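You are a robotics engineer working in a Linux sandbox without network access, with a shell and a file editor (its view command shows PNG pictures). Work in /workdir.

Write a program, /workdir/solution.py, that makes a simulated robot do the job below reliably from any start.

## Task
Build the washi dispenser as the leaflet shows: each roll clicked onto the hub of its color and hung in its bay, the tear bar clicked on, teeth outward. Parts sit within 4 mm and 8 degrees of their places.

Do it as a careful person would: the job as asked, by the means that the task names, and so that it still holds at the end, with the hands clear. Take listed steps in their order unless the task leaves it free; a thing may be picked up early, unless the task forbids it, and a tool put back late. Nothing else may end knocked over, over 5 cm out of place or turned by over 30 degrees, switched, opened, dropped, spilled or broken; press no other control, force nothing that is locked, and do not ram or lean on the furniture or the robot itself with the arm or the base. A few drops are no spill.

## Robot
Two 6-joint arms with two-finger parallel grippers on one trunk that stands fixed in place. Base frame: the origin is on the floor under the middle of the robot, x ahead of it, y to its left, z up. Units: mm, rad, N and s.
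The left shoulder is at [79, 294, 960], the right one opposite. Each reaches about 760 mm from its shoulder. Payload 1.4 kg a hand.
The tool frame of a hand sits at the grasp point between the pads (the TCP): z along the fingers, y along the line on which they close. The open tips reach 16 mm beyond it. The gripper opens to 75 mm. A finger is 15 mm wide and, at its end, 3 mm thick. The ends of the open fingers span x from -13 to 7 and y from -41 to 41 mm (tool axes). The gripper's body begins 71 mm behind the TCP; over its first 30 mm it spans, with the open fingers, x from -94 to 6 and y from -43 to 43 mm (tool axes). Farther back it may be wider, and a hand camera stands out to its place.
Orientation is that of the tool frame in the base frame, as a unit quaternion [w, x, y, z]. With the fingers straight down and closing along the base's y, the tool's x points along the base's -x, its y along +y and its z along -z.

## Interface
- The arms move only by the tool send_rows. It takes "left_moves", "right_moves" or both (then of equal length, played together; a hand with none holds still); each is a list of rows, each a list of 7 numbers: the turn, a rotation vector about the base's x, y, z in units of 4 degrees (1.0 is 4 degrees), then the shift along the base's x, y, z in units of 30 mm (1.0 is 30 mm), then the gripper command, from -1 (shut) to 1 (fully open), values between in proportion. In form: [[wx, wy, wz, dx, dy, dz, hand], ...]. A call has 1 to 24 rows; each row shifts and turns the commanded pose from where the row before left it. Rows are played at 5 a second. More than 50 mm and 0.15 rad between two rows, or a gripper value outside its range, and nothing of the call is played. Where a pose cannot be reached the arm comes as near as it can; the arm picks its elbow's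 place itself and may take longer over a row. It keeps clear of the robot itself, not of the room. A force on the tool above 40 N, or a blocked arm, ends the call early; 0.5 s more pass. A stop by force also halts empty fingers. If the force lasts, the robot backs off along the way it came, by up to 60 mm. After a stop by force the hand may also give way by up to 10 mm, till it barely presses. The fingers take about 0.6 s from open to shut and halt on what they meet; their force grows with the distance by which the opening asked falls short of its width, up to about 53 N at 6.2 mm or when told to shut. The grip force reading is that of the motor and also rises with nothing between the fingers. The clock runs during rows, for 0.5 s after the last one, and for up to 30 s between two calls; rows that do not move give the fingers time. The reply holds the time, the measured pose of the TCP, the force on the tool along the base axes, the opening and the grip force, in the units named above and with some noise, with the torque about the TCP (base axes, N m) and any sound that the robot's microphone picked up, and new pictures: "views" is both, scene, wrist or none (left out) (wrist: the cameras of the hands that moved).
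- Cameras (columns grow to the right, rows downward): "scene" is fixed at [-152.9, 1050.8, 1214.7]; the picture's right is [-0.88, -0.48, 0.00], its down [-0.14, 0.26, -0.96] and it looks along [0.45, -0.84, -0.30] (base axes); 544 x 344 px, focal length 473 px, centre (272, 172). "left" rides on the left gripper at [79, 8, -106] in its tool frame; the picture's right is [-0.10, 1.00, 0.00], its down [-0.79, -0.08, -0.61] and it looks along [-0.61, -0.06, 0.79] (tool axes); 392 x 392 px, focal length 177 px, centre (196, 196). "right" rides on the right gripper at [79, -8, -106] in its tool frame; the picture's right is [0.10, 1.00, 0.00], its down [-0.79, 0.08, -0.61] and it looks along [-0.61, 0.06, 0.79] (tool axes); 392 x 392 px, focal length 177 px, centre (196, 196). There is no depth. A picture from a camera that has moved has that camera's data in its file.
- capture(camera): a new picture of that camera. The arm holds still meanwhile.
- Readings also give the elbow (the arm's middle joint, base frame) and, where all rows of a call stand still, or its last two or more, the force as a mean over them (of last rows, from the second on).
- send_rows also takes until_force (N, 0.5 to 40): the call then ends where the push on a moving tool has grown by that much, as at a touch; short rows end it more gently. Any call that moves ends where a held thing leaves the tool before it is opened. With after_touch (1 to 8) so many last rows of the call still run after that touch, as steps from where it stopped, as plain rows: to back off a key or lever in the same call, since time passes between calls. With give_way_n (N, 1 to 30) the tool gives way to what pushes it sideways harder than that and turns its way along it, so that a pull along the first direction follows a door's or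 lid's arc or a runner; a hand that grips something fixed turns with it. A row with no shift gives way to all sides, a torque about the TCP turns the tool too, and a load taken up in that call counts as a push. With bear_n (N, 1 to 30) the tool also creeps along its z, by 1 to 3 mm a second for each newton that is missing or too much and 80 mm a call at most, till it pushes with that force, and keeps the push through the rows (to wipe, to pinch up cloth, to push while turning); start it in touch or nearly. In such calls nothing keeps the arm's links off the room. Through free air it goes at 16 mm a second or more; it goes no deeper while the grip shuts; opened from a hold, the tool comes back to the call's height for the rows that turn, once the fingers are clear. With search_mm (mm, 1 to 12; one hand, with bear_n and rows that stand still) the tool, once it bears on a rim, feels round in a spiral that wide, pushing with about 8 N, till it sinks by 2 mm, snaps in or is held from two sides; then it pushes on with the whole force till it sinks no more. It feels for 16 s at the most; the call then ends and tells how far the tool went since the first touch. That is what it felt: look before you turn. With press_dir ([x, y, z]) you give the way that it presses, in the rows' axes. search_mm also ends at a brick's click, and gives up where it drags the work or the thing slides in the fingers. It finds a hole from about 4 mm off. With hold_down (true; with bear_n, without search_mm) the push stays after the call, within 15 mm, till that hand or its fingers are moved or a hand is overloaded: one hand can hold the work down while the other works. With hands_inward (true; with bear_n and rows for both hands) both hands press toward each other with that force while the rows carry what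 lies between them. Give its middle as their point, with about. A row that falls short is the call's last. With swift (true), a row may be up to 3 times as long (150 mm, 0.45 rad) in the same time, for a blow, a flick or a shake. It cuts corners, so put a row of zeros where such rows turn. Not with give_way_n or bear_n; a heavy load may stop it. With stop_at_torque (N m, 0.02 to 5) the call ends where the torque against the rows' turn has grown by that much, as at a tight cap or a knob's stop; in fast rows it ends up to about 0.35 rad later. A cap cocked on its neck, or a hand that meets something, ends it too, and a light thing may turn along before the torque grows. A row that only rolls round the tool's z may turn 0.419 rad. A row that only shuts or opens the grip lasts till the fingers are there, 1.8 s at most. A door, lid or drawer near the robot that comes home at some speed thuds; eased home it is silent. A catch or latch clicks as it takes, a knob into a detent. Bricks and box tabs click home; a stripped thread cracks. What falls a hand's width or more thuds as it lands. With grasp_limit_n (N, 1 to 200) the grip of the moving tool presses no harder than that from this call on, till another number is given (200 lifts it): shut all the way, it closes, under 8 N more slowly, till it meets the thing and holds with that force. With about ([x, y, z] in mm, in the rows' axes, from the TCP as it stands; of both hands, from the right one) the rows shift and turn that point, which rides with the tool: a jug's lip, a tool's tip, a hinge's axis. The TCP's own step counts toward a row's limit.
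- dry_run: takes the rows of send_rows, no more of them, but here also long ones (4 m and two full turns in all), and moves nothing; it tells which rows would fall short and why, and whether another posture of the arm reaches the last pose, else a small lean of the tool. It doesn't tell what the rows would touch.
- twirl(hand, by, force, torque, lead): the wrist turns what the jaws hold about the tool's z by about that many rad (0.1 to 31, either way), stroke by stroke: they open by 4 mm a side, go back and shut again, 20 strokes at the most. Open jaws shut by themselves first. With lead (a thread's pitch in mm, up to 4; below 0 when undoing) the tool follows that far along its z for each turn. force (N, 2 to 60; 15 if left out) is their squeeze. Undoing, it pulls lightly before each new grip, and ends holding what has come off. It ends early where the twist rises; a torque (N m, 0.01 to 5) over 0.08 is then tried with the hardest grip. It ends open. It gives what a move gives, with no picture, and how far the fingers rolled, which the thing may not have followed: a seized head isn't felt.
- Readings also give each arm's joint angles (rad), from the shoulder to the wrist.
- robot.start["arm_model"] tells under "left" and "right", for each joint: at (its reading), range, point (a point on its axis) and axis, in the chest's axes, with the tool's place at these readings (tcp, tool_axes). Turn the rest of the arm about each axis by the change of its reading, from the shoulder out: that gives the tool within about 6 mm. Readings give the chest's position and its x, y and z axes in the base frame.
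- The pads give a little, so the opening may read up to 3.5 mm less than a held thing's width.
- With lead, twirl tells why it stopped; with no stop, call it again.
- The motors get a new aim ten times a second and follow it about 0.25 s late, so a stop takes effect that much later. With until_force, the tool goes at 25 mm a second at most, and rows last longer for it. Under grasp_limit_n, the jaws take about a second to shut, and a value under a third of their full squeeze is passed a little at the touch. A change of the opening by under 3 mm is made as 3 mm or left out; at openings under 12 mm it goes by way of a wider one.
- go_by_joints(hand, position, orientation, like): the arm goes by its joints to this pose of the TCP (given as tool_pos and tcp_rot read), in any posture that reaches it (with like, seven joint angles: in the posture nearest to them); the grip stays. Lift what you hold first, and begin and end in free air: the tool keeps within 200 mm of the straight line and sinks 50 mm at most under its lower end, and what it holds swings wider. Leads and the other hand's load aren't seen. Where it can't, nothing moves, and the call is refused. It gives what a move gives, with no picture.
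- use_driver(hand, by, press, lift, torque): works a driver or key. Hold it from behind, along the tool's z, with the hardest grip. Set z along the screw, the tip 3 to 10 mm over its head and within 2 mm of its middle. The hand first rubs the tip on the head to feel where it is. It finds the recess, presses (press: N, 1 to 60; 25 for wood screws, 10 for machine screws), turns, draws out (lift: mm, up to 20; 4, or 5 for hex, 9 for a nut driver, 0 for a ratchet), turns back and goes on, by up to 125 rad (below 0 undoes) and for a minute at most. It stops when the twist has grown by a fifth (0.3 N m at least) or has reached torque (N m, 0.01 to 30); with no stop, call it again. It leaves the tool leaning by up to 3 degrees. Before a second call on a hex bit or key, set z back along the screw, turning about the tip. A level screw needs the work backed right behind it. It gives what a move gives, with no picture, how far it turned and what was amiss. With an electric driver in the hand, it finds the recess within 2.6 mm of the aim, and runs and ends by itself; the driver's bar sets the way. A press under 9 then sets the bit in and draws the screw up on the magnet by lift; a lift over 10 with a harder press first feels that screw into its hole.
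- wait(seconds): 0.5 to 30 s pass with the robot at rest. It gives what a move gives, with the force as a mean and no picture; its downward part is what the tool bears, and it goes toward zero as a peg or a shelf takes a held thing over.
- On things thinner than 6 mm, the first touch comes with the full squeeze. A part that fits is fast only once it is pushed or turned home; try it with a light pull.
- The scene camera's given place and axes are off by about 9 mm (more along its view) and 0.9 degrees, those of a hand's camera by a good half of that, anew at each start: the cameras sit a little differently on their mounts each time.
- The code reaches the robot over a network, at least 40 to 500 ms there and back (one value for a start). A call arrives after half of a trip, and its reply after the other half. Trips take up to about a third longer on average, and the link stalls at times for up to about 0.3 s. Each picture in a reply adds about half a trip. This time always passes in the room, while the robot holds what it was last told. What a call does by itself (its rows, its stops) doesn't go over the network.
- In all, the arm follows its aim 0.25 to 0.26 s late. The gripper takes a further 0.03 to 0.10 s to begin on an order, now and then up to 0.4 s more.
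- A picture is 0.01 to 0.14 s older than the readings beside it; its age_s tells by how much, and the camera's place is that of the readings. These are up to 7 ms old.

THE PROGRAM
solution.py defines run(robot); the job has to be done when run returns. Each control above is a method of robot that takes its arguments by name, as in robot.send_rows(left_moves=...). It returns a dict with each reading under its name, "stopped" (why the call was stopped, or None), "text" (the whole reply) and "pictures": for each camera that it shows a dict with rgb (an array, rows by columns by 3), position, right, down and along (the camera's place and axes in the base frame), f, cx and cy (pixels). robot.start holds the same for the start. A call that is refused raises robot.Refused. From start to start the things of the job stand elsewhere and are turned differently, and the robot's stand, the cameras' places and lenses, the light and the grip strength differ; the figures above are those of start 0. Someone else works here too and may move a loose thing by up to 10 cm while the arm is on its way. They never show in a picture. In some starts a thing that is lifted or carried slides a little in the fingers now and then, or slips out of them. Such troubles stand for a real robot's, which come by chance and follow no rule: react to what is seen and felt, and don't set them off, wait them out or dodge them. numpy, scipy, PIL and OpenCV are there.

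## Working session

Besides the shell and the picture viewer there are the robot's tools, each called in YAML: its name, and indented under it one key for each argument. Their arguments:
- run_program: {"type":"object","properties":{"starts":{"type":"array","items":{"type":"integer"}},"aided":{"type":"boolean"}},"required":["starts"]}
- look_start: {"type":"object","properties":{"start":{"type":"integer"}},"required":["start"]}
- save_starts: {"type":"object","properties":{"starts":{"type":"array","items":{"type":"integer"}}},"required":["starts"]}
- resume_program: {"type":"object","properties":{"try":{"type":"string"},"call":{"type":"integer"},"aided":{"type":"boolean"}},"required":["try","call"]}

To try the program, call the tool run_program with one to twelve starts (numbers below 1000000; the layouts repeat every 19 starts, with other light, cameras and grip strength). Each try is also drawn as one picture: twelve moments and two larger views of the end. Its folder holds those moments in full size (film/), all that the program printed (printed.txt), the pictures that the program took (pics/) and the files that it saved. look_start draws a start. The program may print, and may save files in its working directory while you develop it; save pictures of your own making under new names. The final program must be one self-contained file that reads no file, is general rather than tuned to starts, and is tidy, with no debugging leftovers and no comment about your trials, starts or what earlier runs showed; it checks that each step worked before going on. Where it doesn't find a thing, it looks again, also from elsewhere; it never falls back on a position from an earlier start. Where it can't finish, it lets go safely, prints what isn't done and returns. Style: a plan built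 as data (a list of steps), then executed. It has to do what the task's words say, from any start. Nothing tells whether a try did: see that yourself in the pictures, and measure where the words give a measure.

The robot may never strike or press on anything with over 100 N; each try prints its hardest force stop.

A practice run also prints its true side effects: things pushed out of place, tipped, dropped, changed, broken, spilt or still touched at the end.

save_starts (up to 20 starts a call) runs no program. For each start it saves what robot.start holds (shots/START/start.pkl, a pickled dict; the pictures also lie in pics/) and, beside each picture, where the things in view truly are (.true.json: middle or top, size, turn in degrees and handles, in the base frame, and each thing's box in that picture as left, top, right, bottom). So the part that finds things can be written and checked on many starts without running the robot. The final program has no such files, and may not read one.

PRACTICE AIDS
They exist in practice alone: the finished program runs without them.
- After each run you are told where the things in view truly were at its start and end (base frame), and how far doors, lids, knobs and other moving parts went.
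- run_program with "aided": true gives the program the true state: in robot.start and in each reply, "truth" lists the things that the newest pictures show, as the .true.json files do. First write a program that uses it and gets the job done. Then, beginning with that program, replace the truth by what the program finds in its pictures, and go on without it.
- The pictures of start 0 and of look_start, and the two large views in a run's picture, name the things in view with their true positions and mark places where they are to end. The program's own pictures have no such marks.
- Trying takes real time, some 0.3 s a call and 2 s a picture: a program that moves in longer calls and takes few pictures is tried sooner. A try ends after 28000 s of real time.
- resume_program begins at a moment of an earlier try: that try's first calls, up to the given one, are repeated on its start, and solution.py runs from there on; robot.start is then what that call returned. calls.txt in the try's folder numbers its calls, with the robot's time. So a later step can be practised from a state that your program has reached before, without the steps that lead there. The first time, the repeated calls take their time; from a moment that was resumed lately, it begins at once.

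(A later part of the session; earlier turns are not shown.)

```bash
cd /workdir; cat src/35_parts.py src/40_arm.py
```

```text
# ---------------------------------------------------------------- the parts

BAY_PITCH, DIVIDER_TOP = 31.0, 52.0
AXLE = np.array([0.0, 10.0, 40.0])      # of a hung hub, in the stand's frame
RAIL = np.array([0.0, -42.0, 32.0])     # middle of the rail's top, between its pegs
PEG = 50.0
HOLDER_TOP, HOLE = 8.5, 40.0
SEAT = HOLDER_TOP + 9.5                 # height of a hub's middle in the holder


def make_hub(drum=14.1, flange=18.5, face=12.2, shoulder=7.3, top=9.6, stub=2.9):
    blocks = [lathe((flange, -9.5), (flange, -7.5)), lathe((drum, -7.5), (drum, shoulder), (face, top)),
              lathe((stub, -14.5), (stub, 14.5))]
    rims = [(flange, -9.5), (flange, -7.5), (drum, -7.5), (drum, shoulder), (face, top), (stub, 14.5), (stub, -14.5)]
    return Shape(blocks, [circle(r, z) for r, z in rims],
                 [(drum, -7.5, shoulder), (stub, top, 14.5), (stub, -14.5, -9.5)])


def make_roll(outer=22.05, core=14.3, half=7.5):
    return Shape(ring((core, outer), (-half, half)), [circle(r, z) for r in (core, outer) for z in (-half, half)],
                 [(outer, -half, half)])


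def make_wheel(hub, roll):
    return Shape(hub.blocks + [lathe((22, -7.5), (22, 7.5))], [hub.edges, roll.edges], hub.walls + roll.walls)


def make_bar(length=67.0, back=7.0, front=-5.8, teeth=-10.2, height=8.3, hole=2.6, peg=PEG):
    body = rectangle((front, back), (0, height))
    edges = prism_lines(body, (-length, length)) + [line((-length, teeth, height), (length, teeth, height))]
    blade = box((-length, length), (teeth, front), (height - 1, height))
    return Shape([prism(body, (-length, length)), blade], edges + [circle(hole, height, (x, 0)) for x in (-peg, peg)])


def make_stand():
    base, rail = rectangle((-50, 50), (4, 14)), rectangle((RAIL[1] - 7, RAIL[1] + 7), (14, RAIL[2]))
    blocks = [prism(base, (-71, 71)), prism(rail, (-67, 67))]
    edges = prism_lines(base, (-71, 71)) + prism_lines(rail, (-67, 67))
    half = [(33.8, 14), (18, DIVIDER_TOP), (6.9, DIVIDER_TOP), (4, 47), (4, 36)]
    left, right = ([(AXLE[1] + s * y, z) for y, z in half] for s in (-1, 1))
    for x in BAY_PITCH * np.arange(-2, 3):
        xs = (x - 5, x + 5)
        blocks += [prism(side + [(side[-1][0], 14)], xs) for side in (left, right)]
        blocks.append(box(xs, (AXLE[1] - 6, AXLE[1] + 6), (10, 36)))
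        edges += prism_lines(left + right[::-1], xs)
    return Shape(blocks + [box((-60, 60), (-40, 40), (0, 4))], edges)


def make_holder(half=66.0, top=HOLDER_TOP, hole=4.0, apart=HOLE):
    plate = rectangle((-half, half), (0, top))
    holes = [circle(hole, top, c[:2], 24) for c in box((-apart, apart), (-apart, apart), (0,))]
    return Shape([prism(plate, (-half, half))], prism_lines(plate, (-half, half)) + holes)


HUB, ROLL, BAR, STAND, HOLDER = make_hub(), make_roll(), make_bar(), make_stand(), make_holder()
WHEEL = make_wheel(HUB, ROLL)
BLADE = Shape([box((-68, 68), (-11, -3.5), (0, 8.3))])      # the white and shaded front of the bar
DISPENSER = Shape(STAND.blocks + [prism(circle(22, 0, AXLE[1:], 12)[:, :2], (-57, 57))])


# ---------------------------------------------------------------- an arm

FULL_OPENING = 75.0


class Arm:
    """One arm, moved in the world frame.

    The readings come from the motors, so each located picture refines a model of their error:
    joint offsets and sag, the camera's mount and the mat's place before the robot."""

    DOUBT = np.r_[[0.04] * 6, [1e-5, 0.004, 0.004, 0.01, 0.01, 1e-5], spread(0.7, 0.4),
                  [15, 15, 6, 0.003, 0.003, 0.04]]

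    def __init__(self, robot, side, mat_place):
        self.robot, self.side = robot, side
        self.chain = Chain(robot.start, side)
        self.mat_place = pose(p=mat_place)
        self.snapped = False        # set when a fit is heard to go home
        self.take(robot.start)
        self.command, self.trim = self.reading, np.zeros(6)
        self.opening = FULL_OPENING
        self.bear(None, None)
        first = robot.start["pictures"][side]
        self.mount = self.nominal_mount = inv(self.command) @ camera_reading(first)
        self.mount = find_mount([Picture(first, None, self)], self.nominal_mount)[0]
        self.model, self.sightings = np.zeros(24), []
        self.last_fix = self.why = None

    # ---- what the arm knows of itself

    def take(self, reply):
        self.reply = reply
        self.snapped |= any(sound in str(reply.get("heard")) for sound in ("snap", "click"))
        w, x, y, z = reply[self.side + "_tcp_rot"]
        self.reading = pose(Rotation.from_quat([x, y, z, w]).as_matrix(), reply[self.side + "_tool_pos"])

    def bear(self, thing, hold):
        """Notes the thing in the fingers and its pose in the tool frame: as last seen, and since its last slide."""
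        self.held, self.hold, self.settled_hold = thing, hold, hold

    @property
    def width(self):
        return self.reply[self.side + "_width"]

    @property
    def force(self):
        return np.array(self.reply.get(self.side + "_mean force", self.reply[self.side + "_wrist_force"]))

    def state(self, reading):
        q = self.chain.inverse(reading[None])[0][0]
        return q, self.chain.weight_torques(q), inv(self.chain.forward(q)[0]) @ reading

    def modelled_camera(self, state, m):
        q, torques, rest = state
        tool = self.chain.forward(q + m[:6] + m[6:12] * torques)[0] @ rest
        return inv(nudged(self.mat_place, m[18:])) @ tool @ self.mount @ nudged(np.eye(4), m[12:18])

    def camera_at(self, reading):
        T = self.modelled_camera(self.state(reading), self.model)
        if self.last_fix is None:
            return T
        away = norm(gap(reading, self.last_fix[0]) / spread(200, 50))
        return nudged(T, self.last_fix[1] * np.exp(-away ** 2))

    def tool_at(self, reading):
        return self.camera_at(reading) @ inv(self.mount)

    @property
    def tool(self):
        return self.tool_at(self.reading)

    @property
    def to_base(self):
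        return nudged(self.mat_place, self.model[18:])

    @property
    def shoulder(self):
        return apply(inv(self.to_base), self.chain.points[0])

    def reading_for(self, T):
        """What the readings say when the tool truly is at T."""
        reading = self.to_base @ T
        for _ in range(4):
            reading = reading @ inv(self.tool_at(reading)) @ T
        return reading

    def room(self, poses):
        """How far the joints stay from their limits at each of these tool poses (rad)."""
        q, room = self.chain.inverse(self.to_base @ np.asarray(poses))
        q = q - self.model[:6]
        return np.minimum(room, np.minimum(q - self.chain.limits[:, 0], self.chain.limits[:, 1] - q).min(1))

    def learn(self, reading, T, info):
        noise = inv(info) + np.diag(spread(0.8, 0.15) ** 2)
        self.sightings.append((self.state(reading), T, np.linalg.cholesky(inv(noise)).T))
        count = len(self.sightings)
        if count < 12 or (count < 60 and count % 6 == 0):
            def misfit(m):
                seen = [weight @ gap(T, self.modelled_camera(s, m)) for s, T, weight in self.sightings]
                return np.concatenate(seen + [m / self.DOUBT])
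            self.model = least_squares(misfit, self.model, x_scale=self.DOUBT, loss="soft_l1", f_scale=2, max_nfev=4).x
        self.last_fix = reading, gap(T, self.modelled_camera(self.state(reading), self.model))

    def look(self, data=None):
        """A picture from this hand, located on the mat if enough of that shows."""
        if data is None:
            data = self.robot.capture(camera=self.side)["pictures"][self.side]
        self.reading = reading = camera_reading(data) @ inv(self.nominal_mount)
        pic = Picture(data, self.camera_at(reading), self)
        known = len(self.sightings)
        info = MatFinder(pic).locate(spread(2, 0.5) if known > 4 else spread(8, 2) if known else spread(15, 3))
        if info is not None:
            self.learn(reading, pic.T, info)
        return pic

    # ---- moving

    def send(self, steps, **options):
        """Plays nudges of the commanded pose; tells whether all of them were played."""
        grip = float(np.clip(2 * self.opening / FULL_OPENING - 1, -1, 1))
        for first in range(0, len(steps), 24):
            part = steps[first:first + 24]
            rows = [[*map(float, d[3:] / np.radians(4)), *map(float, d[:3] / 30), grip] for d in part]
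            self.take(self.robot.send_rows(**{self.side + "_moves": rows}, views="none", **options))
            self.why = self.reply["stopped"] or next((v for k, v in self.reply.items() if "out of reach" in k), None)
            if self.why:
                self.command, self.trim = self.reading, np.zeros(6)
                return False
            for d in part:
                self.command = nudged(self.command, d)
        return True

    def follow(self, poses, step=30.0, **options):
        """Moves the tool through these poses; a repeated pose is a pause."""
        steps, last = [], self.command
        for T in poses:
            target = nudged(self.reading_for(T), self.trim)
            d, last = gap(target, last), target
            count = max(1, int(np.ceil(max(norm(d[:3]) / step, norm(d[3:]) / min(0.005 * step, 0.14)))))
            steps += [d / count] * count
        return self.send(steps, **options)

    def go(self, poses, step=30.0):
        if not self.follow(poses, step):
            raise Trouble("the %s hand was stopped on its way: %s" % (self.side, self.why))

    def way(self, A, B):
        """Tool poses from A to B with the joints turning evenly, but no lower than the straight line."""
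        a, b = self.chain.inverse(self.to_base @ np.array([A, B]))[0]
        count = int(max(norm(A[:3, 3] - B[:3, 3]) / 22, np.abs(a - b).sum() / 0.15)) + 1
        poses = []
        for t in np.arange(1, count) / count:
            T = inv(self.to_base) @ self.chain.forward(a + t * (b - a))[0]
            T[2, 3] = max(T[2, 3], A[2, 3] + t * (B[2, 3] - A[2, 3]))
            poses.append(T)
        return poses + [B]

    def settle(self, T, within=0.5, tries=4):
        """In free air: goes to T and makes up for what the soft joints fall short."""
        self.go([T], step=12)
        for _ in range(tries):
            if norm(gap(T, self.tool) / spread(within, within * 0.7)) < 1:
                break
            self.trim = self.trim + 0.7 * gap(T, self.tool)
            self.go([T])

    def grip(self, opening, rest=3, **options):
        self.opening = opening
        return self.send([np.zeros(6)] * rest, **options)

    def radial(self, p):
        return heading(np.asarray(p) - self.shoulder)

    def vantage(self, target, yaw, lean, distance):
        """The tool pose from which the camera sees the target well clear of the fingers."""
        R = aim(yaw, lean)
        sight = R @ about(Y, -15) @ Z
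        return pose(R, np.asarray(target) - sight * distance - R @ self.mount[:3, 3])
```

```bash
cd /workdir; cat src/50_scene.py src/60_bench.py
```

```text
# ---------------------------------------------------------------- finding things

CELL = 3.0
FIELD = np.dstack(np.meshgrid(np.arange(-240, 241, CELL), np.arange(-420, 421, CELL), indexing="ij"))
LYING = np.array([30, 30, 0.05, 1e-4, 1e-4, 0.5])     # doubt of a thing known to lie flat
ANYHOW = np.array([30, 30, 10, 0.5, 0.5, 0.5])
FLIP = pose(about(X, 180))


class Thing:
    def __init__(self, name, colour, shape):
        self.name, self.colour, self.shape = name, colour, shape
        self.T = None           # its pose in the world, once it has been seen
        self.sure = False       # whether the pictures since have borne that pose out
        self.missing = True     # whether it has to be looked for before the work goes on

    @property
    def p(self):
        return self.T[:3, 3]

    @property
    def round(self):
        return self.shape in (HUB, ROLL, WHEEL)


def field_at(z):
    return np.dstack([FIELD, np.full(FIELD.shape[:2], z)])


@functools.lru_cache(None)
def template(shape, yaw, z):
    """The shape's cut at height z as positive weights, with a negative rim around it."""
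    reach = np.arange(-30, 31) * CELL if shape in (STAND, BAR, HOLDER) else np.arange(-11, 12) * CELL
    d = shape.distance(box(reach, reach, (z,)) @ about(Z, yaw)).reshape(len(reach), -1)
    inside, rim = d < 0, (d > 3) & (d < 12)
    return (inside / inside.sum() - 0.5 * rim / rim.sum()).astype(np.float32)


class Sight:
    """Finds one thing in a set of pictures.

    Others are the shapes, with poses, that may hide it; twins are those of its colour that it must not be taken for."""

    def __init__(self, thing, pics, others, twins=()):
        self.thing, self.shape, self.pics, self.others, self.twins = thing, thing.shape, pics, others, list(twins)

    def in_hand(self, pic):
        load = [(pic.held.shape, pic.tool @ pic.hold)] if pic.held not in (None, self.thing) else []
        return [(fingers(round(pic.width)), pic.tool)] + load

    def outline(self, pic, T):
        edges = self.shape.outline(apply(inv(T), pic.eye))
        W = apply(T, edges[:, :3])
        seen = pic.project(W)[:, 1] < 250
        for shape, place in self.others + self.in_hand(pic):
            eye, P = apply(inv(place), pic.eye), apply(inv(place), W[seen])
            if len(P) and shape.between(P, eye):
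                seen[seen] = ~shape.hides(P, eye, -0.4 if shape in (STAND, HOLDER) else 1.2)
        return edges[seen]

    def open_view(self, pic):
        view = ~np.any([shape.paint(pic, T) for shape, T in self.in_hand(pic) + self.twins], 0)
        view[250:] = False
        return cv2.erode(view.astype(np.uint8), np.ones((5, 5))) > 0

    def votes(self, z):
        """How well the pictures agree that the thing's colour is there, over the table at height z."""
        total, count = 0, 0.3
        for pic in self.pics:
            colour = pic.mask(self.thing.colour).astype(np.float32)
            if self.thing.colour == "wood":
                ground = pic.on_plane(pic.pixels())[..., :2]
                colour *= 0.35 + 0.65 * (np.abs(ground) < MAT).all(2)
            W = field_at(z)
            uv = pic.project(W)
            seen = read_at(self.open_view(pic).astype(np.float32), uv) * pic.inside(uv)
            seen *= np.minimum(1, 300 / norm(W - pic.eye, axis=2)) ** 3
            total, count = total + seen * read_at(colour, uv), count + seen
        votes = (total / count).astype(np.float32)
        if self.shape is STAND:
            for shape, place in self.others:
                if shape is HOLDER:
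                    votes[shape.distance(apply(inv(place), field_at(5))) < 3] *= 0.35
        return votes

    def spots(self, count):
        """The likeliest rough poses."""
        cuts, heights, yaws = {
            HUB: ((-8.5, 0, 7), (14.5, 22, 37), (0,)), ROLL: ((6,), (7.5, 22), (0,)), WHEEL: ((0,), (14.5, 22, 40, 60), (0,)),
            BAR: ((7,), (0, 32), range(0, 180, 3)), STAND: ((11, 28, 47), (0,), range(0, 360, 5)),
            HOLDER: ((8,), (0,), range(-45, 45, 3))}[self.shape]
        votes = functools.lru_cache(None)(self.votes)
        layers = list(itertools.product(heights, yaws))
        scores = np.array([sum(cv2.filter2D(votes(z + cut), -1, template(self.shape, yaw, cut)) for cut in cuts)
                           for z, yaw in layers]) / len(cuts)
        found = []
        while len(found) < count and scores.max() > 0.12:
            layer, i, j = np.unravel_index(scores.argmax(), scores.shape)
            found.append(pose(about(Z, layers[layer][1]), [*FIELD[i, j], layers[layer][0]]))
            scores[:, norm(FIELD - FIELD[i, j], axis=2) < (25 if self.thing.round else 8)] = 0
        return found

    def overlap(self, T):
        """How well the thing's silhouette at T and its colour's area cover each other."""
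        both, either = 0, 1
        for pic in self.pics:
            body = self.shape.paint(pic, T)
            if not body.any():
                continue
            near = (cv2.dilate(body.astype(np.uint8), np.ones((9, 9))) > 0) & self.open_view(pic)
            if self.shape is BAR:
                near &= ~BLADE.paint(pic, T)
            for shape, place in self.others:
                if shape is not HOLDER and norm(place[:3, 3] - pic.eye) < norm(T[:3, 3] - pic.eye):
                    near &= ~shape.paint(pic, place)
            colour = pic.mask(self.thing.colour) & near
            both, either = both + (colour & body).sum(), either + (colour | body & near).sum()
        return both / either

    def best_pictures(self, T):
        pics = [pic for pic in self.pics if pic.inside(pic.project(T[:3, 3]), -30)]
        return sorted(pics, key=lambda pic: -len(self.outline(pic, T)) / norm(pic.eye - T[:3, 3]))[:3]

    def refine(self, T, doubt, reaches=(4, 3, 2, 1.5, 1, 1)):
        """The fitted pose and its quality, from 0 to 1."""
        pics = self.best_pictures(T)
        if not pics:
            return T, 0.0
        found = fit(self.outline, T, pics, doubt, reaches, colour=self.thing.round and self.thing.colour)
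        return found.T, np.sqrt(found.support * Sight(self.thing, pics, self.others, self.twins).overlap(found.T))

    def whiteness(self, T):
        """How much brighter the bar's blade shows than the same strip behind its back."""
        strips = [apply(T, line((-60, y, 8.5), (60, y, 8.5))[:, :3]) for y in (-8.2, 9.2)]
        return sum(np.median(np.subtract(*(read_at(pic.soft, pic.project(P)).min(1) for P in strips)))
                   for pic in self.best_pictures(T))

    def refine_at_rest(self, T):
        """Tries the ways in which the thing may lie near T, the usual ones first."""
        p = T[:3, 3]
        if not self.thing.round:
            both = [self.refine(T @ pose(about(Z, a)), LYING) for a in (0, 180)]
            if self.shape is BAR:
                T = max(both, key=lambda found: self.whiteness(found[0]))[0]
                both = [self.refine(shifted(T, T[:3, 0] * along), LYING) for along in range(-15, 16, 5)]
            return max(both, key=lambda found: found[1])
        floor = -self.shape.bounds[0, 2]
        levels = (floor, floor + HOLDER_TOP) if self.shape is ROLL else (floor, SEAT, floor + HOLDER_TOP)
        flat = max((self.refine(pose(p=[*p[:2], z]), LYING) for z in levels), key=lambda found: found[1])
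        best = flat[0], flat[1] + 0.03
        for tilts, enough in (((0, 18), 1 if self.shape is HUB else 0.6), ((55, 90, 125, 162), 0.65)):
            if best[1] < enough:
                axes = [about(Z, a) @ about(Y, tilt) @ Z for tilt in tilts for a in range(0, 360, {0: 360, 90: 30}.get(tilt, 60))]
                middle = best[0][:3, 3] if best[1] > 0.55 else p
                best = max([best] + [self.refine(with_axis(axis, middle), ANYHOW) for axis in axes], key=lambda found: found[1])
        return best

    def search(self):
        """The best pose and its quality, looking everywhere."""
        spots, best = self.spots(3) if self.pics else [], (None, 0.0)
        if self.thing.round:
            tries = sorted(((*self.refine(spot, ANYHOW), spot) for spot in spots), key=lambda found: -found[1])
            spots = [T if quality > 0.55 else spot for T, quality, spot in tries if quality > 0.2]
        for spot in spots:
            if best[1] < 0.62 or not self.thing.round:
                best = max(best, self.refine_at_rest(spot), key=lambda found: found[1])
        T, quality = best
        return T @ FLIP if quality and self.shape is ROLL and T[2, 2] < 0 else T, quality


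# ---------------------------------------------------------------- the bench: what is where, and how to move among it

COLOURS = ("pink", "yellow", "green", "purple")     # the leaflet's bays, from the left as seen from the rail
LEAFLET = Shape([prism([(185, -8), (280, 257), (420, 257), (420, -8)], (-600, 600))[:, [1, 0, 2]]])
SURVEY = (((-30, 230), 0, 0, 300), ((70, 230), 35, 10, 270), ((-70, 150), -35, -10, 250),
          ((-50, 30), 30, -5, 260), ((80, 60), -15, 15, 260))      # target, swing, lean, distance
SEEN = 0.5          # the least quality at which a thing counts as found


def raised(T, by):
    return shifted(T, Z * by)


def backed(T, by):
    return shifted(T, -T[:3, 2] * by)


def between(A, B, step):
    d = gap(B, A)
    count = int(max(norm(d[:3]), 70 * norm(d[3:])) / step) + 1
    return [nudged(A, d * t / count) for t in range(1, count + 1)]


def alike(thing, A, B, mm, degrees):
    """Whether two poses of the thing are that near; a round thing may be turned about its axis."""
    angle = np.arccos(np.clip(A[:3, 2] @ B[:3, 2], -1, 1)) if thing.round else norm(gap(A, B)[3:])
    return norm(A[:3, 3] - B[:3, 3]) < mm and np.degrees(angle) < degrees


class Bench:
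    def __init__(self, robot):
        place = rough_mat_place(robot.start)
        self.arms = [Arm(robot, side, place) for side in ("left", "right")]
        self.holder, self.stand = Thing("holder", "wood", HOLDER), Thing("stand", "wood", STAND)
        self.bar = Thing("tear bar", "red", BAR)
        self.hubs = {c: Thing(c + " hub", c, HUB) for c in COLOURS}
        self.rolls = {c: Thing(c + " roll", c, ROLL) for c in COLOURS}
        self.things = [self.holder, self.stand, self.bar, *self.hubs.values(), *self.rolls.values()]
        self.homes = {self.hubs[c]: pose(about(Y, 90), AXLE + X * BAY_PITCH * (i - 1.5)) for i, c in enumerate(COLOURS)}
        self.homes[self.bar] = pose(p=RAIL)
        self.parked, self.swings = set(), itertools.cycle((0, 25, -25))

    def other(self, arm):
        return self.arms[arm is self.arms[0]]

    def bearer(self, thing):
        return next((arm for arm in self.arms if arm.held is thing), None)

    def at_home(self, part):
        known = part in self.homes and part.T is not None and self.stand.T is not None and not self.bearer(part)
        return known and alike(part, part.T, self.stand.T @ self.homes[part], 3, 6)

    def place(self, thing, T):
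        """Notes where a thing is; what sits on the stand goes with it."""
        for part in filter(self.at_home, self.homes if thing is self.stand else ()):
            part.T = T @ inv(thing.T) @ part.T
        thing.T, thing.missing = T, False

    def lying(self, without=()):
        """The shapes and poses of the things on the table whose place is known."""
        return [(thing.shape, thing.T) for thing in self.things
                if thing.T is not None and thing not in without and not self.bearer(thing)]

    # ---- room to move

    def room_around(self, W, obstacles):
        """The distance of points from the table and these obstacles, exact up to 25 mm."""
        room = np.full(W.shape[:-1], 25.0)
        for shape, T in obstacles + [(LEAFLET, np.eye(4))]:
            corners = apply(T, shape.corners)
            near = ((W > corners.min(0) - 25) & (W < corners.max(0) + 25)).all(-1)
            if near.any():
                room[near] = np.minimum(room[near], shape.distance(apply(inv(T), W[near])))
        return room

    def clearance(self, arm, poses, opening, without=(), load=None, partner=True, slack=0):
        """For each tool pose, the room that is left beyond a safe margin around the hand and its load."""
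        points = hand(round(opening)).skin
        margins = np.interp(points[:, 2], (-70, 0), (7, 0.5))
        if load:
            points = np.r_[points, apply(load[1], load[0].shape.skin)]
            margins = np.r_[margins, np.zeros(len(points) - len(margins))]
        obstacles, other = self.lying(without), self.other(arm)
        if partner:
            obstacles.append((hand(round(other.width)), other.tool))
        if partner and other.held:
            obstacles.append((other.held.shape, other.tool @ other.hold))
        W = apply_all(poses, points)
        room = np.minimum(W[..., 2] + slack * (points[:, 2] > 0), self.room_around(W, obstacles))
        return np.minimum((room - margins).min(1), 18)

    def way_up(self, arm, E, level):
        """Two tool poses: one straight above E, and one at the level, leaning and drawn in if the arm needs that."""
        rise, least = max(0, level - E[2, 3]), min(0.02, arm.room([E])[0] - 0.005)
        inward = unit((arm.shoulder - E[:3, 3]) * [1, 1, 0])
        for straight, pull, lean in [(rise, 0, 0), *itertools.product((25, 10, 0), (0, 30, 70), (0, 12, 25, -12))]:
            above = raised(E, min(rise, straight))
            top = nudged(raised(E, rise), np.r_[pull * inward, np.cross(Z, inward) * np.radians(lean)])
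            if arm.room(between(E, above, 20) + between(above, top, 20)).min() > least:
                return [above, top]
        return None

    def passable(self, arm, way, opening, ends, without=()):
        """Whether the arm reaches all of a way, with ever more room around the hand away from its two ends."""
        load = (arm.held, arm.hold) if arm.held else None
        dense = [S for P, Q in zip(way, way[1:]) for S in between(P, Q, 12)]
        if arm.room(dense).min() < min(0.01, arm.room(ends).min() - 0.01):
            return False
        rooms = self.clearance(arm, ends, opening, load=load)
        needed = [min(norm(S[:3, 3] - E[:3, 3]) / 6 + room for E, room in zip(ends, rooms)) for S in dense]
        return (self.clearance(arm, dense, opening, without, load) >= np.minimum(needed, 9) - 0.5).all()

    def route(self, arm, T, opening):
        """The lowest free way to T, as tool poses; on a long way it passes over any small part that may have been moved."""
        ends = [arm.tool, T]
        lowest = min(E[2, 3] for E in ends)
        if norm((ends[0] - T)[:2, 3]) > 60 and arm.held is not self.stand:
            depths = [E[2, 3] - apply(E @ arm.hold, arm.held.shape.corners)[:, 2].min() for E in ends] if arm.held else [50]
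            lowest = max(lowest, 35 + max(depths))
        crowded = [norm((E - self.other(arm).tool)[:3, 3]) < 150 for E in ends]
        for more, back in itertools.product((0, 10, 20, 35, 55, 80, 120, 170), (0, 50, 100) if any(crowded) else (0,)):
            A, B = (backed(E, back * near) for E, near in zip(ends, crowded))
            up, down = self.way_up(arm, A, lowest + more), self.way_up(arm, B, lowest + more)
            if up and down:
                across = up + arm.way(up[1], down[1]) + down[:1]
                if self.passable(arm, across, opening, ends) and all(
                        self.passable(arm, way, opening, ends, self.things) for way in ([ends[0], A, up[0]], [down[0], B, T])):
                    dbg('travel', arm.side, T[:3, 3], 'level', round(lowest + more), len(across), back, *['bent' for w in (up, down) if not np.allclose(*w)])
                    return [A] * bool(back) + across + [B] * bool(back)
        raise Trouble("no free way for the %s hand" % arm.side)

    def travel(self, arm, T, opening=None, share=False):
        """Takes the hand to T; unless the two are to share the room, the other one makes way."""
        if not share:
            self.park(self.other(arm))
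        self.parked.discard(arm)
        opening = arm.width if arm.held else opening or arm.opening
        way = self.route(arm, T, opening)
        arm.trim = np.zeros(6)
        if not arm.held:
            if opening > arm.opening and arm.tool[2, 3] < min(85, way[0][2, 3]):
                arm.go(way[:1], step=22)
            arm.opening = opening
        arm.go(way + [T, T], step=22 if arm.held else 35)

    def park(self, arm):
        if arm not in self.parked:
            s = 1 if arm.side == "left" else -1
            spot = [330, 330 * s, 850] if arm.held else [300, 420 * s, 950]
            self.travel(arm, inv(arm.to_base) @ pose(aim(15 * s), spot), share=True)
            self.parked.add(arm)

    # ---- looking

    def sight(self, thing, pics):
        twins = [(twin.shape, twin.T) for twin in self.things if thing.round and twin.colour == thing.colour and twin.sure
                 and not self.bearer(twin) and thing.T is not None and norm(twin.p - thing.p) > 45]
        return Sight(thing, pics, self.lying([thing]), twins)

    def search(self, thing, pics, within=None):
        """Finds the thing anywhere in the pictures, or within that distance of where it was."""
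        T, quality = self.sight(thing, pics).search()
        dbg('search', thing.name, T is not None and T[:3, 3], T is not None and T[:3, 2 if thing.round else 0], round(quality, 2))
        thing.sure = quality > SEEN and (within is None or norm(T[:3, 3] - thing.p) < within)
        if thing.sure:
            self.place(thing, T)
        return thing.sure

    def confirm(self, thing, pics):
        """Refines the thing's pose if the pictures show it about where it was."""
        if thing.T is None:
            return False
        flat = thing.T[2, 2] > 0.9999
        T, quality = self.sight(thing, pics).refine(thing.T, (LYING if flat else ANYHOW) * [0.1, 0.1, 0.2, 0.15, 0.15, 0.1])
        dbg('confirm', thing.name, T[:3, 3], 'moved', gap(T, thing.T) / spread(1, 1), round(quality, 2))
        thing.sure = quality > (0.8 if thing.shape is WHEEL else 1) * SEEN and norm(T[:3, 3] - thing.p) < 6
        if thing.sure:
            self.place(thing, T)
        return thing.sure

    def sweep(self, arm, swing):
        """Pictures of this arm's half of the mat."""
        s, pics = 1 if arm.side == "left" else -1, []
        for (x, y), turned, lean, distance in SURVEY:
            p = np.array([x, s * y, 0.0])
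            views = [arm.vantage(p, arm.radial(p) + s * turned + swing, lean + more, distance) for more in range(0, 45, 5)]
            for T in [T for T, room in zip(views, arm.room(views)) if room > 0.12][:1]:
                self.travel(arm, T, FULL_OPENING)
                pics.append(arm.look())
        return [pic for pic in pics if pic.located]

    def survey(self):
        swing = next(self.swings)
        pics = [pic for arm in self.arms for pic in self.sweep(arm, swing)]
        for thing in self.things:
            if not self.bearer(thing) and not (thing.sure and self.confirm(thing, pics)):
                self.search(thing, pics)

    def vantages(self, arm, p, distance):
        """Two reachable views of a point from different sides."""
        options = list(itertools.product(range(-90, 91, 15), (0, 10, 20, 30, 40), (1, 1.25)))
        views = np.array([arm.vantage(p, arm.radial(p) + swing, lean, distance * far) for swing, lean, far in options])
        swing, lean, far = np.array(options).T
        score = -lean / 30 - 4 * far - 100 * (arm.room(views) < 0.1) - 100 * (views[:, 2, 3] < 80)
        score -= 100 * (self.clearance(arm, views, FULL_OPENING, load=arm.held and (arm.held, arm.hold), partner=False) < 8)
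        if self.stand.T is not None and STAND.distance(apply(inv(self.stand.T), p[None]))[0] > 10:
            eyes = apply(inv(self.stand.T), (views @ arm.mount)[:, :3, 3])
            score -= 5 * STAND.hides(eyes, apply(inv(self.stand.T), p), 8)
        first = np.argmax(score - np.abs(swing - 30) / 30)
        second = np.argmax(score - np.abs(np.abs(swing - swing[first]) - 60) / 20 - np.abs(swing) / 90)
        return [views[i] for i in (first, second) if score[i] > -50]

    def close_ups(self, thing):
        arm = min(self.arms, key=lambda arm: norm((thing.p - arm.shoulder)[:2]) + 100 * bool(arm.held) + 50 * (arm in self.parked))
        pics = []
        for T in self.vantages(arm, thing.p + 25 * Z * (thing is self.stand), 215 if thing is self.stand else 190):
            self.travel(arm, T, FULL_OPENING)
            pics.append(arm.look())
        return pics

    def inspect(self, thing):
        """Looks at a thing from close by, and all over the mat if it is no longer there."""
        for everywhere in (False, False, True, True, True):
            if everywhere or thing.T is None:
                self.survey()
                if not thing.sure:
                    continue
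            pics, was = self.close_ups(thing), thing.p
            self.review(pics, thing)
            if self.search(thing, pics) and norm(thing.p - was) < 30:
                return pics
        thing.missing = True
        raise Trouble("cannot find the " + thing.name)

    def showing(self, thing, pics):
        """Those of the pictures in which a good part of the thing should show."""
        sight = self.sight(thing, pics)
        return [pic for pic in pics if pic.inside(pic.project(thing.p), 15)
                and len(sight.outline(pic, thing.T)) > (0.15 if thing.shape is WHEEL else 0.3) * len(thing.shape.edges)]

    def review(self, pics, but=None):
        """Finds again any thing that should show in these pictures but has been moved."""
        for thing in self.things:
            if thing is not but and thing.T is not None and not self.bearer(thing):
                shown = self.showing(thing, pics)
                overlap = self.sight(thing, shown).overlap(thing.T) if shown else 1
                if overlap < (0.75 if thing is self.stand else 0.3):
                    dbg('review', thing.name, overlap)
                    if not (self.confirm(thing, pics) or self.search(thing, pics, within=120)):
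                        thing.missing |= overlap < (0.6 if thing is self.stand else 0.12)
```

```bash
cd /workdir; cat src/65_grips.py
```

```text
# ---------------------------------------------------------------- grips

# tool: the hand's pose in the thing's frame; hold: the thing's pose in the hand once the fingers have closed
Grip = namedtuple("Grip", "tool hold width opening cost")
SPINS = np.array([pose(about(Z, a)) for a in range(0, 360, 15)])
LEANS = (-10, 0, 10, 20, 30, 37)
GOOD_REACH = 0.12   # rad left in every joint
UNFIT = -50         # any merit below this rules an option out


def grip_at(R, point, width, cost, skew=0):
    """The pads at a point, 5 mm behind the tips. A skew grip turns the thing into line as it closes."""
    square, tool = (pose(S, np.asarray(point, float) - S @ [-1.0, 0, TIP - 5]) for S in (R, about(Z, skew) @ R))
    return Grip(tool, inv(square), width, min(FULL_OPENING, width + 17 + 0.9 * abs(skew)), cost)


def turned(grip, T):
    return grip._replace(tool=T @ grip.tool, hold=grip.hold @ inv(T))


def spun(thing, grips):
    return [turned(grip, spin) for grip in grips for spin in SPINS] if thing.round else grips


def tip_drop(lean):
    """How far the tips' lowest corner lies under the pads."""
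    return 5 * np.cos(np.radians(lean)) + 7 * abs(np.sin(np.radians(lean)))


def rim_grips(width, lowest):
    return [grip_at(aim(0, lean), Z * (lowest + tip_drop(lean)), width, ((lean - 8) / 18) ** 2) for lean in LEANS]


def face_grips(width, radius, cost):
    """By both faces, with the tips at this radius."""
    return [grip_at(R @ aim(0), R @ Z * (radius + 5), width, cost) for R in (about(X, 90), about(X, -90))]


def bar_grips(skews):
    return [grip_at(aim(yaw, lean), (x, -1.6, 1.3 + tip_drop(lean)), 17.2,
                    ((lean - 5) / 18) ** 2 + (x / 30) ** 2 + abs(skew) / 4, skew)
            for x in (-50, -25, 0, 25, 50) for lean in (*LEANS, 44) for yaw in (0, 180) for skew in skews]


def stand_grips():
    """By the rail, or by the horn of a divider."""
    rail = [(yaw, RAIL + [x, 0, -5], 14.0) for yaw in (0, 180) for x in (-30, 0, 30)]
    horns = [(yaw, np.array([x, AXLE[1] + y, DIVIDER_TOP - 6]), 10.0)
             for yaw in (90, -90) for x in BAY_PITCH * np.arange(-2, 3) for y in (-12.5, 12.5)]
    return [grip_at(aim(yaw, lean), point, width, (lean / 30) ** 2 + norm(point) / 60)
            for yaw, point, width in rail + horns for lean in (0, 15, 30, 42)]


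FROM_ABOVE = {HUB: rim_grips(28.2, -5), ROLL: rim_grips(44, -5.3), WHEEL: rim_grips(44, -5.3), BAR: bar_grips([0])}
OTHERWISE = {HUB: [turned(grip, FLIP) for grip in rim_grips(37, 2)] + face_grips(19, 9, 0),
             ROLL: face_grips(15, 13, 0),
             WHEEL: [turned(grip, FLIP) for grip in rim_grips(44, -5.3)] + face_grips(19, 10, 0) + face_grips(18, 14, 3),
             BAR: bar_grips([-45, -30, -15, 15, 30, 45])}


def all_grips(thing):
    return FROM_ABOVE[thing.shape] + OTHERWISE[thing.shape]


def merit(room, clear=9):
    """Zero for ample room in the joints and around the hand; minus infinity out of reach."""
    good = -3 * (1 - np.clip(room / 0.3, 0, 1)) ** 2 - 3 * (1 - np.clip(clear / 7, 0, 1)) ** 2
    return np.where(room > 0.04, good, -np.inf)


def apart(first, first_opening, second, second_opening):
    """The room between two hands at these poses, beyond a safe margin."""
    rooms = []
    for T, a, b in ((inv(second) @ first, first_opening, second_opening), (inv(first) @ second, second_opening, first_opening)):
        points = hand(round(a)).skin
        rooms.append((hand(round(b)).distance(apply(T, points)) - np.interp(points[:, 2], (-70, 0), (8, 1.5))).min())
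    return min(rooms)


class Planner:
    """Chooses grips, goals and places; moves nothing."""

    def __init__(self, bench):
        self.bench = bench
        self.chance, self.variety = np.random.default_rng(0), 0      # after a failure, other choices get a turn

    def rate(self, arm, tools, opening, without, along_fingers=False, least=-1.5):
        """How well the hand can come to each of these poses, straight down or along its fingers."""
        tools = np.array(tools)
        ways = np.array([[backed(T, d) if along_fingers else raised(T, d) for d in (0, 12, 40)] for T in tools])
        room = arm.room(ways[:, ::2].reshape(-1, 4, 4)).reshape(-1, 2).min(1)
        clear, ok = np.full(len(tools), -9.0), room > 0.04
        if ok.any():
            clear[ok] = self.bench.clearance(arm, ways[ok].reshape(-1, 4, 4), opening, without,
                                             partner=False, slack=6).reshape(-1, 3).min(1)
        eyes = (arm.to_base @ tools @ arm.mount)[:, :3, 3]
        return merit(room, clear) - 100 * ((eyes[:, 0] < 215) | (clear < least))

    def best_goal(self, arm, thing, hold, width, goals, onto=None):
        """The best of the thing's goal poses for this hold, the earlier ones preferred, and its merit."""
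        poses = (np.array(goals)[:, None] @ (SPINS if thing.round else SPINS[:1])).reshape(-1, 4, 4)
        rating = self.rate(arm, poses @ inv(hold), width + 8, (thing, onto), least=1 if thing.shape is WHEEL else -1.5)
        rating -= np.repeat(np.arange(len(goals)), len(poses) // len(goals)) * 0.7
        return poses[rating.argmax()], rating.max()

    def ready_grips(self, thing, goals, onto):
        """For each arm, the grips by which it can take the thing to a goal."""
        grips = FROM_ABOVE[thing.shape] + (OTHERWISE[thing.shape] if thing.round else [])
        rated = {arm: [g._replace(cost=g.cost - self.best_goal(arm, thing, g.hold, g.width, goals, onto)[1]) for g in grips]
                 for arm in self.bench.arms}
        limit = min(-UNFIT, 2.2 + min(g.cost for some in rated.values() for g in some))
        dbg('ready', thing.name, [(arm.side, [round(float(g.cost), 1) for g in some if g.cost < limit][:8]) for arm, some in rated.items()])
        return {arm: [g for g in some if g.cost < limit] for arm, some in rated.items()}

    def choose(self, thing, offers):
        """The arm and grip that best suit the thing where it lies."""
        options, without = [(UNFIT, None, None)], [] if thing is self.bench.stand else [thing]
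        for arm, grips in offers.items():
            grips = spun(thing, grips)
            for opening in {grip.opening for grip in grips}:
                some = [grip for grip in grips if grip.opening == opening]
                rating = self.rate(arm, [thing.T @ grip.tool for grip in some], opening, without, along_fingers=True)
                rating += self.variety * self.chance.random(len(some))
                options += [(r - grip.cost, arm, grip) for r, grip in zip(rating, some)]
        for rating, arm, grip in sorted(options, key=lambda option: -option[0]):
            closed = thing.T @ grip.tool @ grip.hold if arm else thing.T
            if np.allclose(closed, thing.T) or self.bench.room_around(
                    apply(closed, thing.shape.skin), self.bench.lying([thing])).min() > 3:
                break
        dbg('choose', thing.name, round(rating, 2), arm and (arm.side, round(grip.cost, 1), grip.width, grip.opening, grip.tool[:3, 2], grip.tool[:3, 3]))
        return arm, grip

    def resting_place(self, arm, takers):
        """A free place on the mat where this hand can set its load upright and one of the takers can pick it up."""
        thing, bench = arm.held, self.bench
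        floor = -thing.shape.bounds[0, 2]
        spots = [pose(about(Z, yaw), p) for p in box(range(-140, 121, 20), range(-240, 241, 20), (floor,))
                 for yaw in ([0] if thing.round else range(0, 360, 15))]
        outline = circle(22, 8 - floor)[::4, :3] if thing.round else line((-75, -2, 8), (75, -2, 8), 12)[:, :3]
        free = bench.room_around(apply_all(spots, outline), bench.lying()).min(1)
        spots, free = np.array(spots)[free > 14], free[free > 14]
        spins = SPINS[::2] if thing.round else SPINS[:1]

        def reach(who, tools):
            room = who.room((spots[:, None, None] @ spins[:, None] @ np.array(tools)).reshape(-1, 4, 4))
            return merit(room.reshape(len(spots), -1, len(tools)).max(1))

        onward = np.full(len(spots), -np.inf)
        for taker, grips in takers.items():
            grips = sorted(grips, key=lambda grip: grip.cost)[:8]
            if grips and len(spots):
                onward = np.maximum(onward, (reach(taker, [g.tool for g in grips]) - [g.cost for g in grips]).max(1))
        if not np.isfinite(onward).any():
            return None
        rating = onward + reach(arm, [inv(arm.hold)])[:, 0] + free / 8 - norm(spots[:, :2, 3] - arm.tool[:2, 3], axis=1) / 500
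        best = UNFIT, None
        for i in np.argsort(-rating)[:25]:
            if rating[i] > best[0]:
                goal, own = self.best_goal(arm, thing, arm.hold, arm.width, [spots[i]])
                theirs = max(self.rate(taker, [spots[i] @ g.tool for g in spun(thing, grips[:8])], grips[0].opening, (), True).max()
                             for taker, grips in takers.items() if grips)
                best = max(best, (rating[i] + own + theirs, goal), key=lambda option: option[0])
        dbg('rest', thing.name, round(best[0], 2), best[1] is not None and best[1][:3, 3])
        return best[1]

    def meeting_place(self, giver, grips):
        """Where the load is best held out to the other hand, and which of the grips that one takes."""
        bench, taker, first = self.bench, self.bench.other(giver), inv(giver.hold)
        grips, width = spun(giver.held, grips), giver.width
        room = [min([apart(first, width, backed(g.tool, d), g.opening) for d in (0, 15, 35)]
                    + [apart(backed(first, d), width + 10, g.tool, g.width) for d in (0, 15, 35)]) for g in grips]
        grips = [grip._replace(cost=grip.cost + 2 * max(0, 1 - r / 4)) for grip, r in zip(grips, room) if r > 0]
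        places = self.chance.uniform((-130, -160, 55), (90, 160, 150), (6000, 3))
        turns = Rotation.from_quat(self.chance.normal(size=(40000, 4))).as_matrix()
        options = []
        for grip in sorted(grips, key=lambda grip: grip.cost)[:24]:
            pointing = np.maximum((turns @ first[:3, 2])[:, 2], (turns @ grip.tool[:3, 2])[:, 2])
            some = turns[pointing < -0.3][:len(places)]
            poses = np.tile(np.eye(4), (len(some), 1, 1))
            poses[:, :3, :3], poses[:, :3, 3] = some, places[:len(some)]
            poses = poses[giver.room(poses @ first) > 0.1] if len(poses) else poses
            if len(poses):
                room = np.min([giver.room(poses @ first), giver.room(poses @ backed(first, 45)),
                               taker.room(poses @ grip.tool), taker.room(poses @ backed(grip.tool, 50))], 0)
                rating = merit(room) - poses[:, 2, 3] / 60 - grip.cost
                options += [(rating[i], poses[i], grip) for i in np.argsort(-rating)[:60] if rating[i] > UNFIT]
        for rating, T, grip in sorted(options, key=lambda option: -option[0]):
            ways = ((giver, [T @ first], width + 10, (giver.held, giver.hold)),
                    (taker, [T @ grip.tool, T @ backed(grip.tool, 50)], grip.opening, None))
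            if all(bench.clearance(arm, poses, opening, load=load, partner=False).min() > 10
                   and (arm.to_base @ poses[-1] @ arm.mount)[0, 3] > 215 for arm, poses, opening, load in ways):
                dbg('pass', len(grips), len(options), round(rating, 2), T[:3, 3], 'axis', T[:3, 2], 'giver', (T @ first)[:3, 2], 'taker', (T @ grip.tool)[:3, 2])
                return T, grip
        return None, None

    def stand_room(self, places):
        """For each place of the stand, the least room in the joints for hanging the wheels and fitting the bar."""
        bench = self.bench
        hanger = max(bench.arms, key=lambda arm: norm(arm.shoulder - bench.holder.p))

        def room(arms, home, tools):
            poses = (places[:, None] @ home @ np.array(tools)).reshape(-1, 4, 4)
            return np.max([arm.room(poses).reshape(len(places), -1).max(1) for arm in arms], 0)

        upright = [g.tool for g in spun(bench.hubs[COLOURS[0]], face_grips(19, 10, 0)) if g.tool[0, 2] > 0.95]
        central = [g.tool for g in FROM_ABOVE[BAR] if g.cost < 1.5]
        return np.min([room([hanger], home, upright) if part.round else room(bench.arms, home, central)
                       for part, home in bench.homes.items() if not bench.at_home(part) or not part.round], 0)

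    def leaves_free(self, place, part, margin=0):
        """Whether a hand could get at the part with the finished dispenser at this place."""
        bench, dispenser = copy.copy(self.bench), Thing("dispenser", "wood", DISPENSER)
        if bench.bearer(part) or STAND.distance(apply(inv(bench.stand.T), part.p[None]))[0] < 15 or norm(part.p - place[:3, 3]) > 260:
            return True
        dispenser.T = shifted(place, margin * unit((part.p - place[:3, 3]) * [1, 1, 0]))
        bench.things = [dispenser, bench.holder, bench.bar] + [
            thing for thing in bench.things if part.round and thing.round and not bench.at_home(thing)]
        return Planner(bench).choose(part, {arm: all_grips(part) for arm in bench.arms})[0] is not None

    def better_stand_place(self, arm, grip, parts, least_room):
        """A free place for the stand, near by, with the work on it in reach and the way to these parts open."""
        bench, now = self.bench, self.bench.stand.T
        moves = box(range(-240, 241, 15), range(-240, 241, 15), range(-90, 91, 15))
        places = np.tile(now, (len(moves), 1, 1))
        places[:, :3, :3] = turn(Z * np.radians(moves[:, 2:])) @ now[:3, :3]
        places[:, :2, 3] += moves[:, :2]
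        footprint = apply_all(places, box(np.linspace(-71, 71, 7), np.linspace(-50, 50, 5), (7,)))
        ok = (np.abs(footprint[..., :2]) < MAT).all((1, 2)) & (arm.room(places @ grip.tool) > 0.15)
        places, moves = places[ok], moves[ok]
        others = bench.lying([bench.stand, *filter(bench.at_home, bench.homes)])
        free = bench.room_around(footprint[ok], others).min(1)
        places, moves, free = places[free > 12], moves[free > 12], free[free > 12]
        if not len(places):
            return None
        room = np.minimum(self.stand_room(places), 0.25)
        rating = np.where(room > least_room, 1000 * room + 6 * free - norm(moves, axis=1) / 2, -np.inf)
        for _ in range(40):
            i = rating.argmax()
            if np.isinf(rating[i]):
                break
            if self.rate(arm, [places[i] @ grip.tool], grip.opening, [bench.stand, *bench.homes])[0] > UNFIT and all(
                    self.leaves_free(places[i], part, 10) for part in parts):
                dbg('stand to', moves[i], room[i], free[i])
                return places[i]
            rating[np.abs(moves - moves[i]).max(1) < 16] = -np.inf
        return None
```

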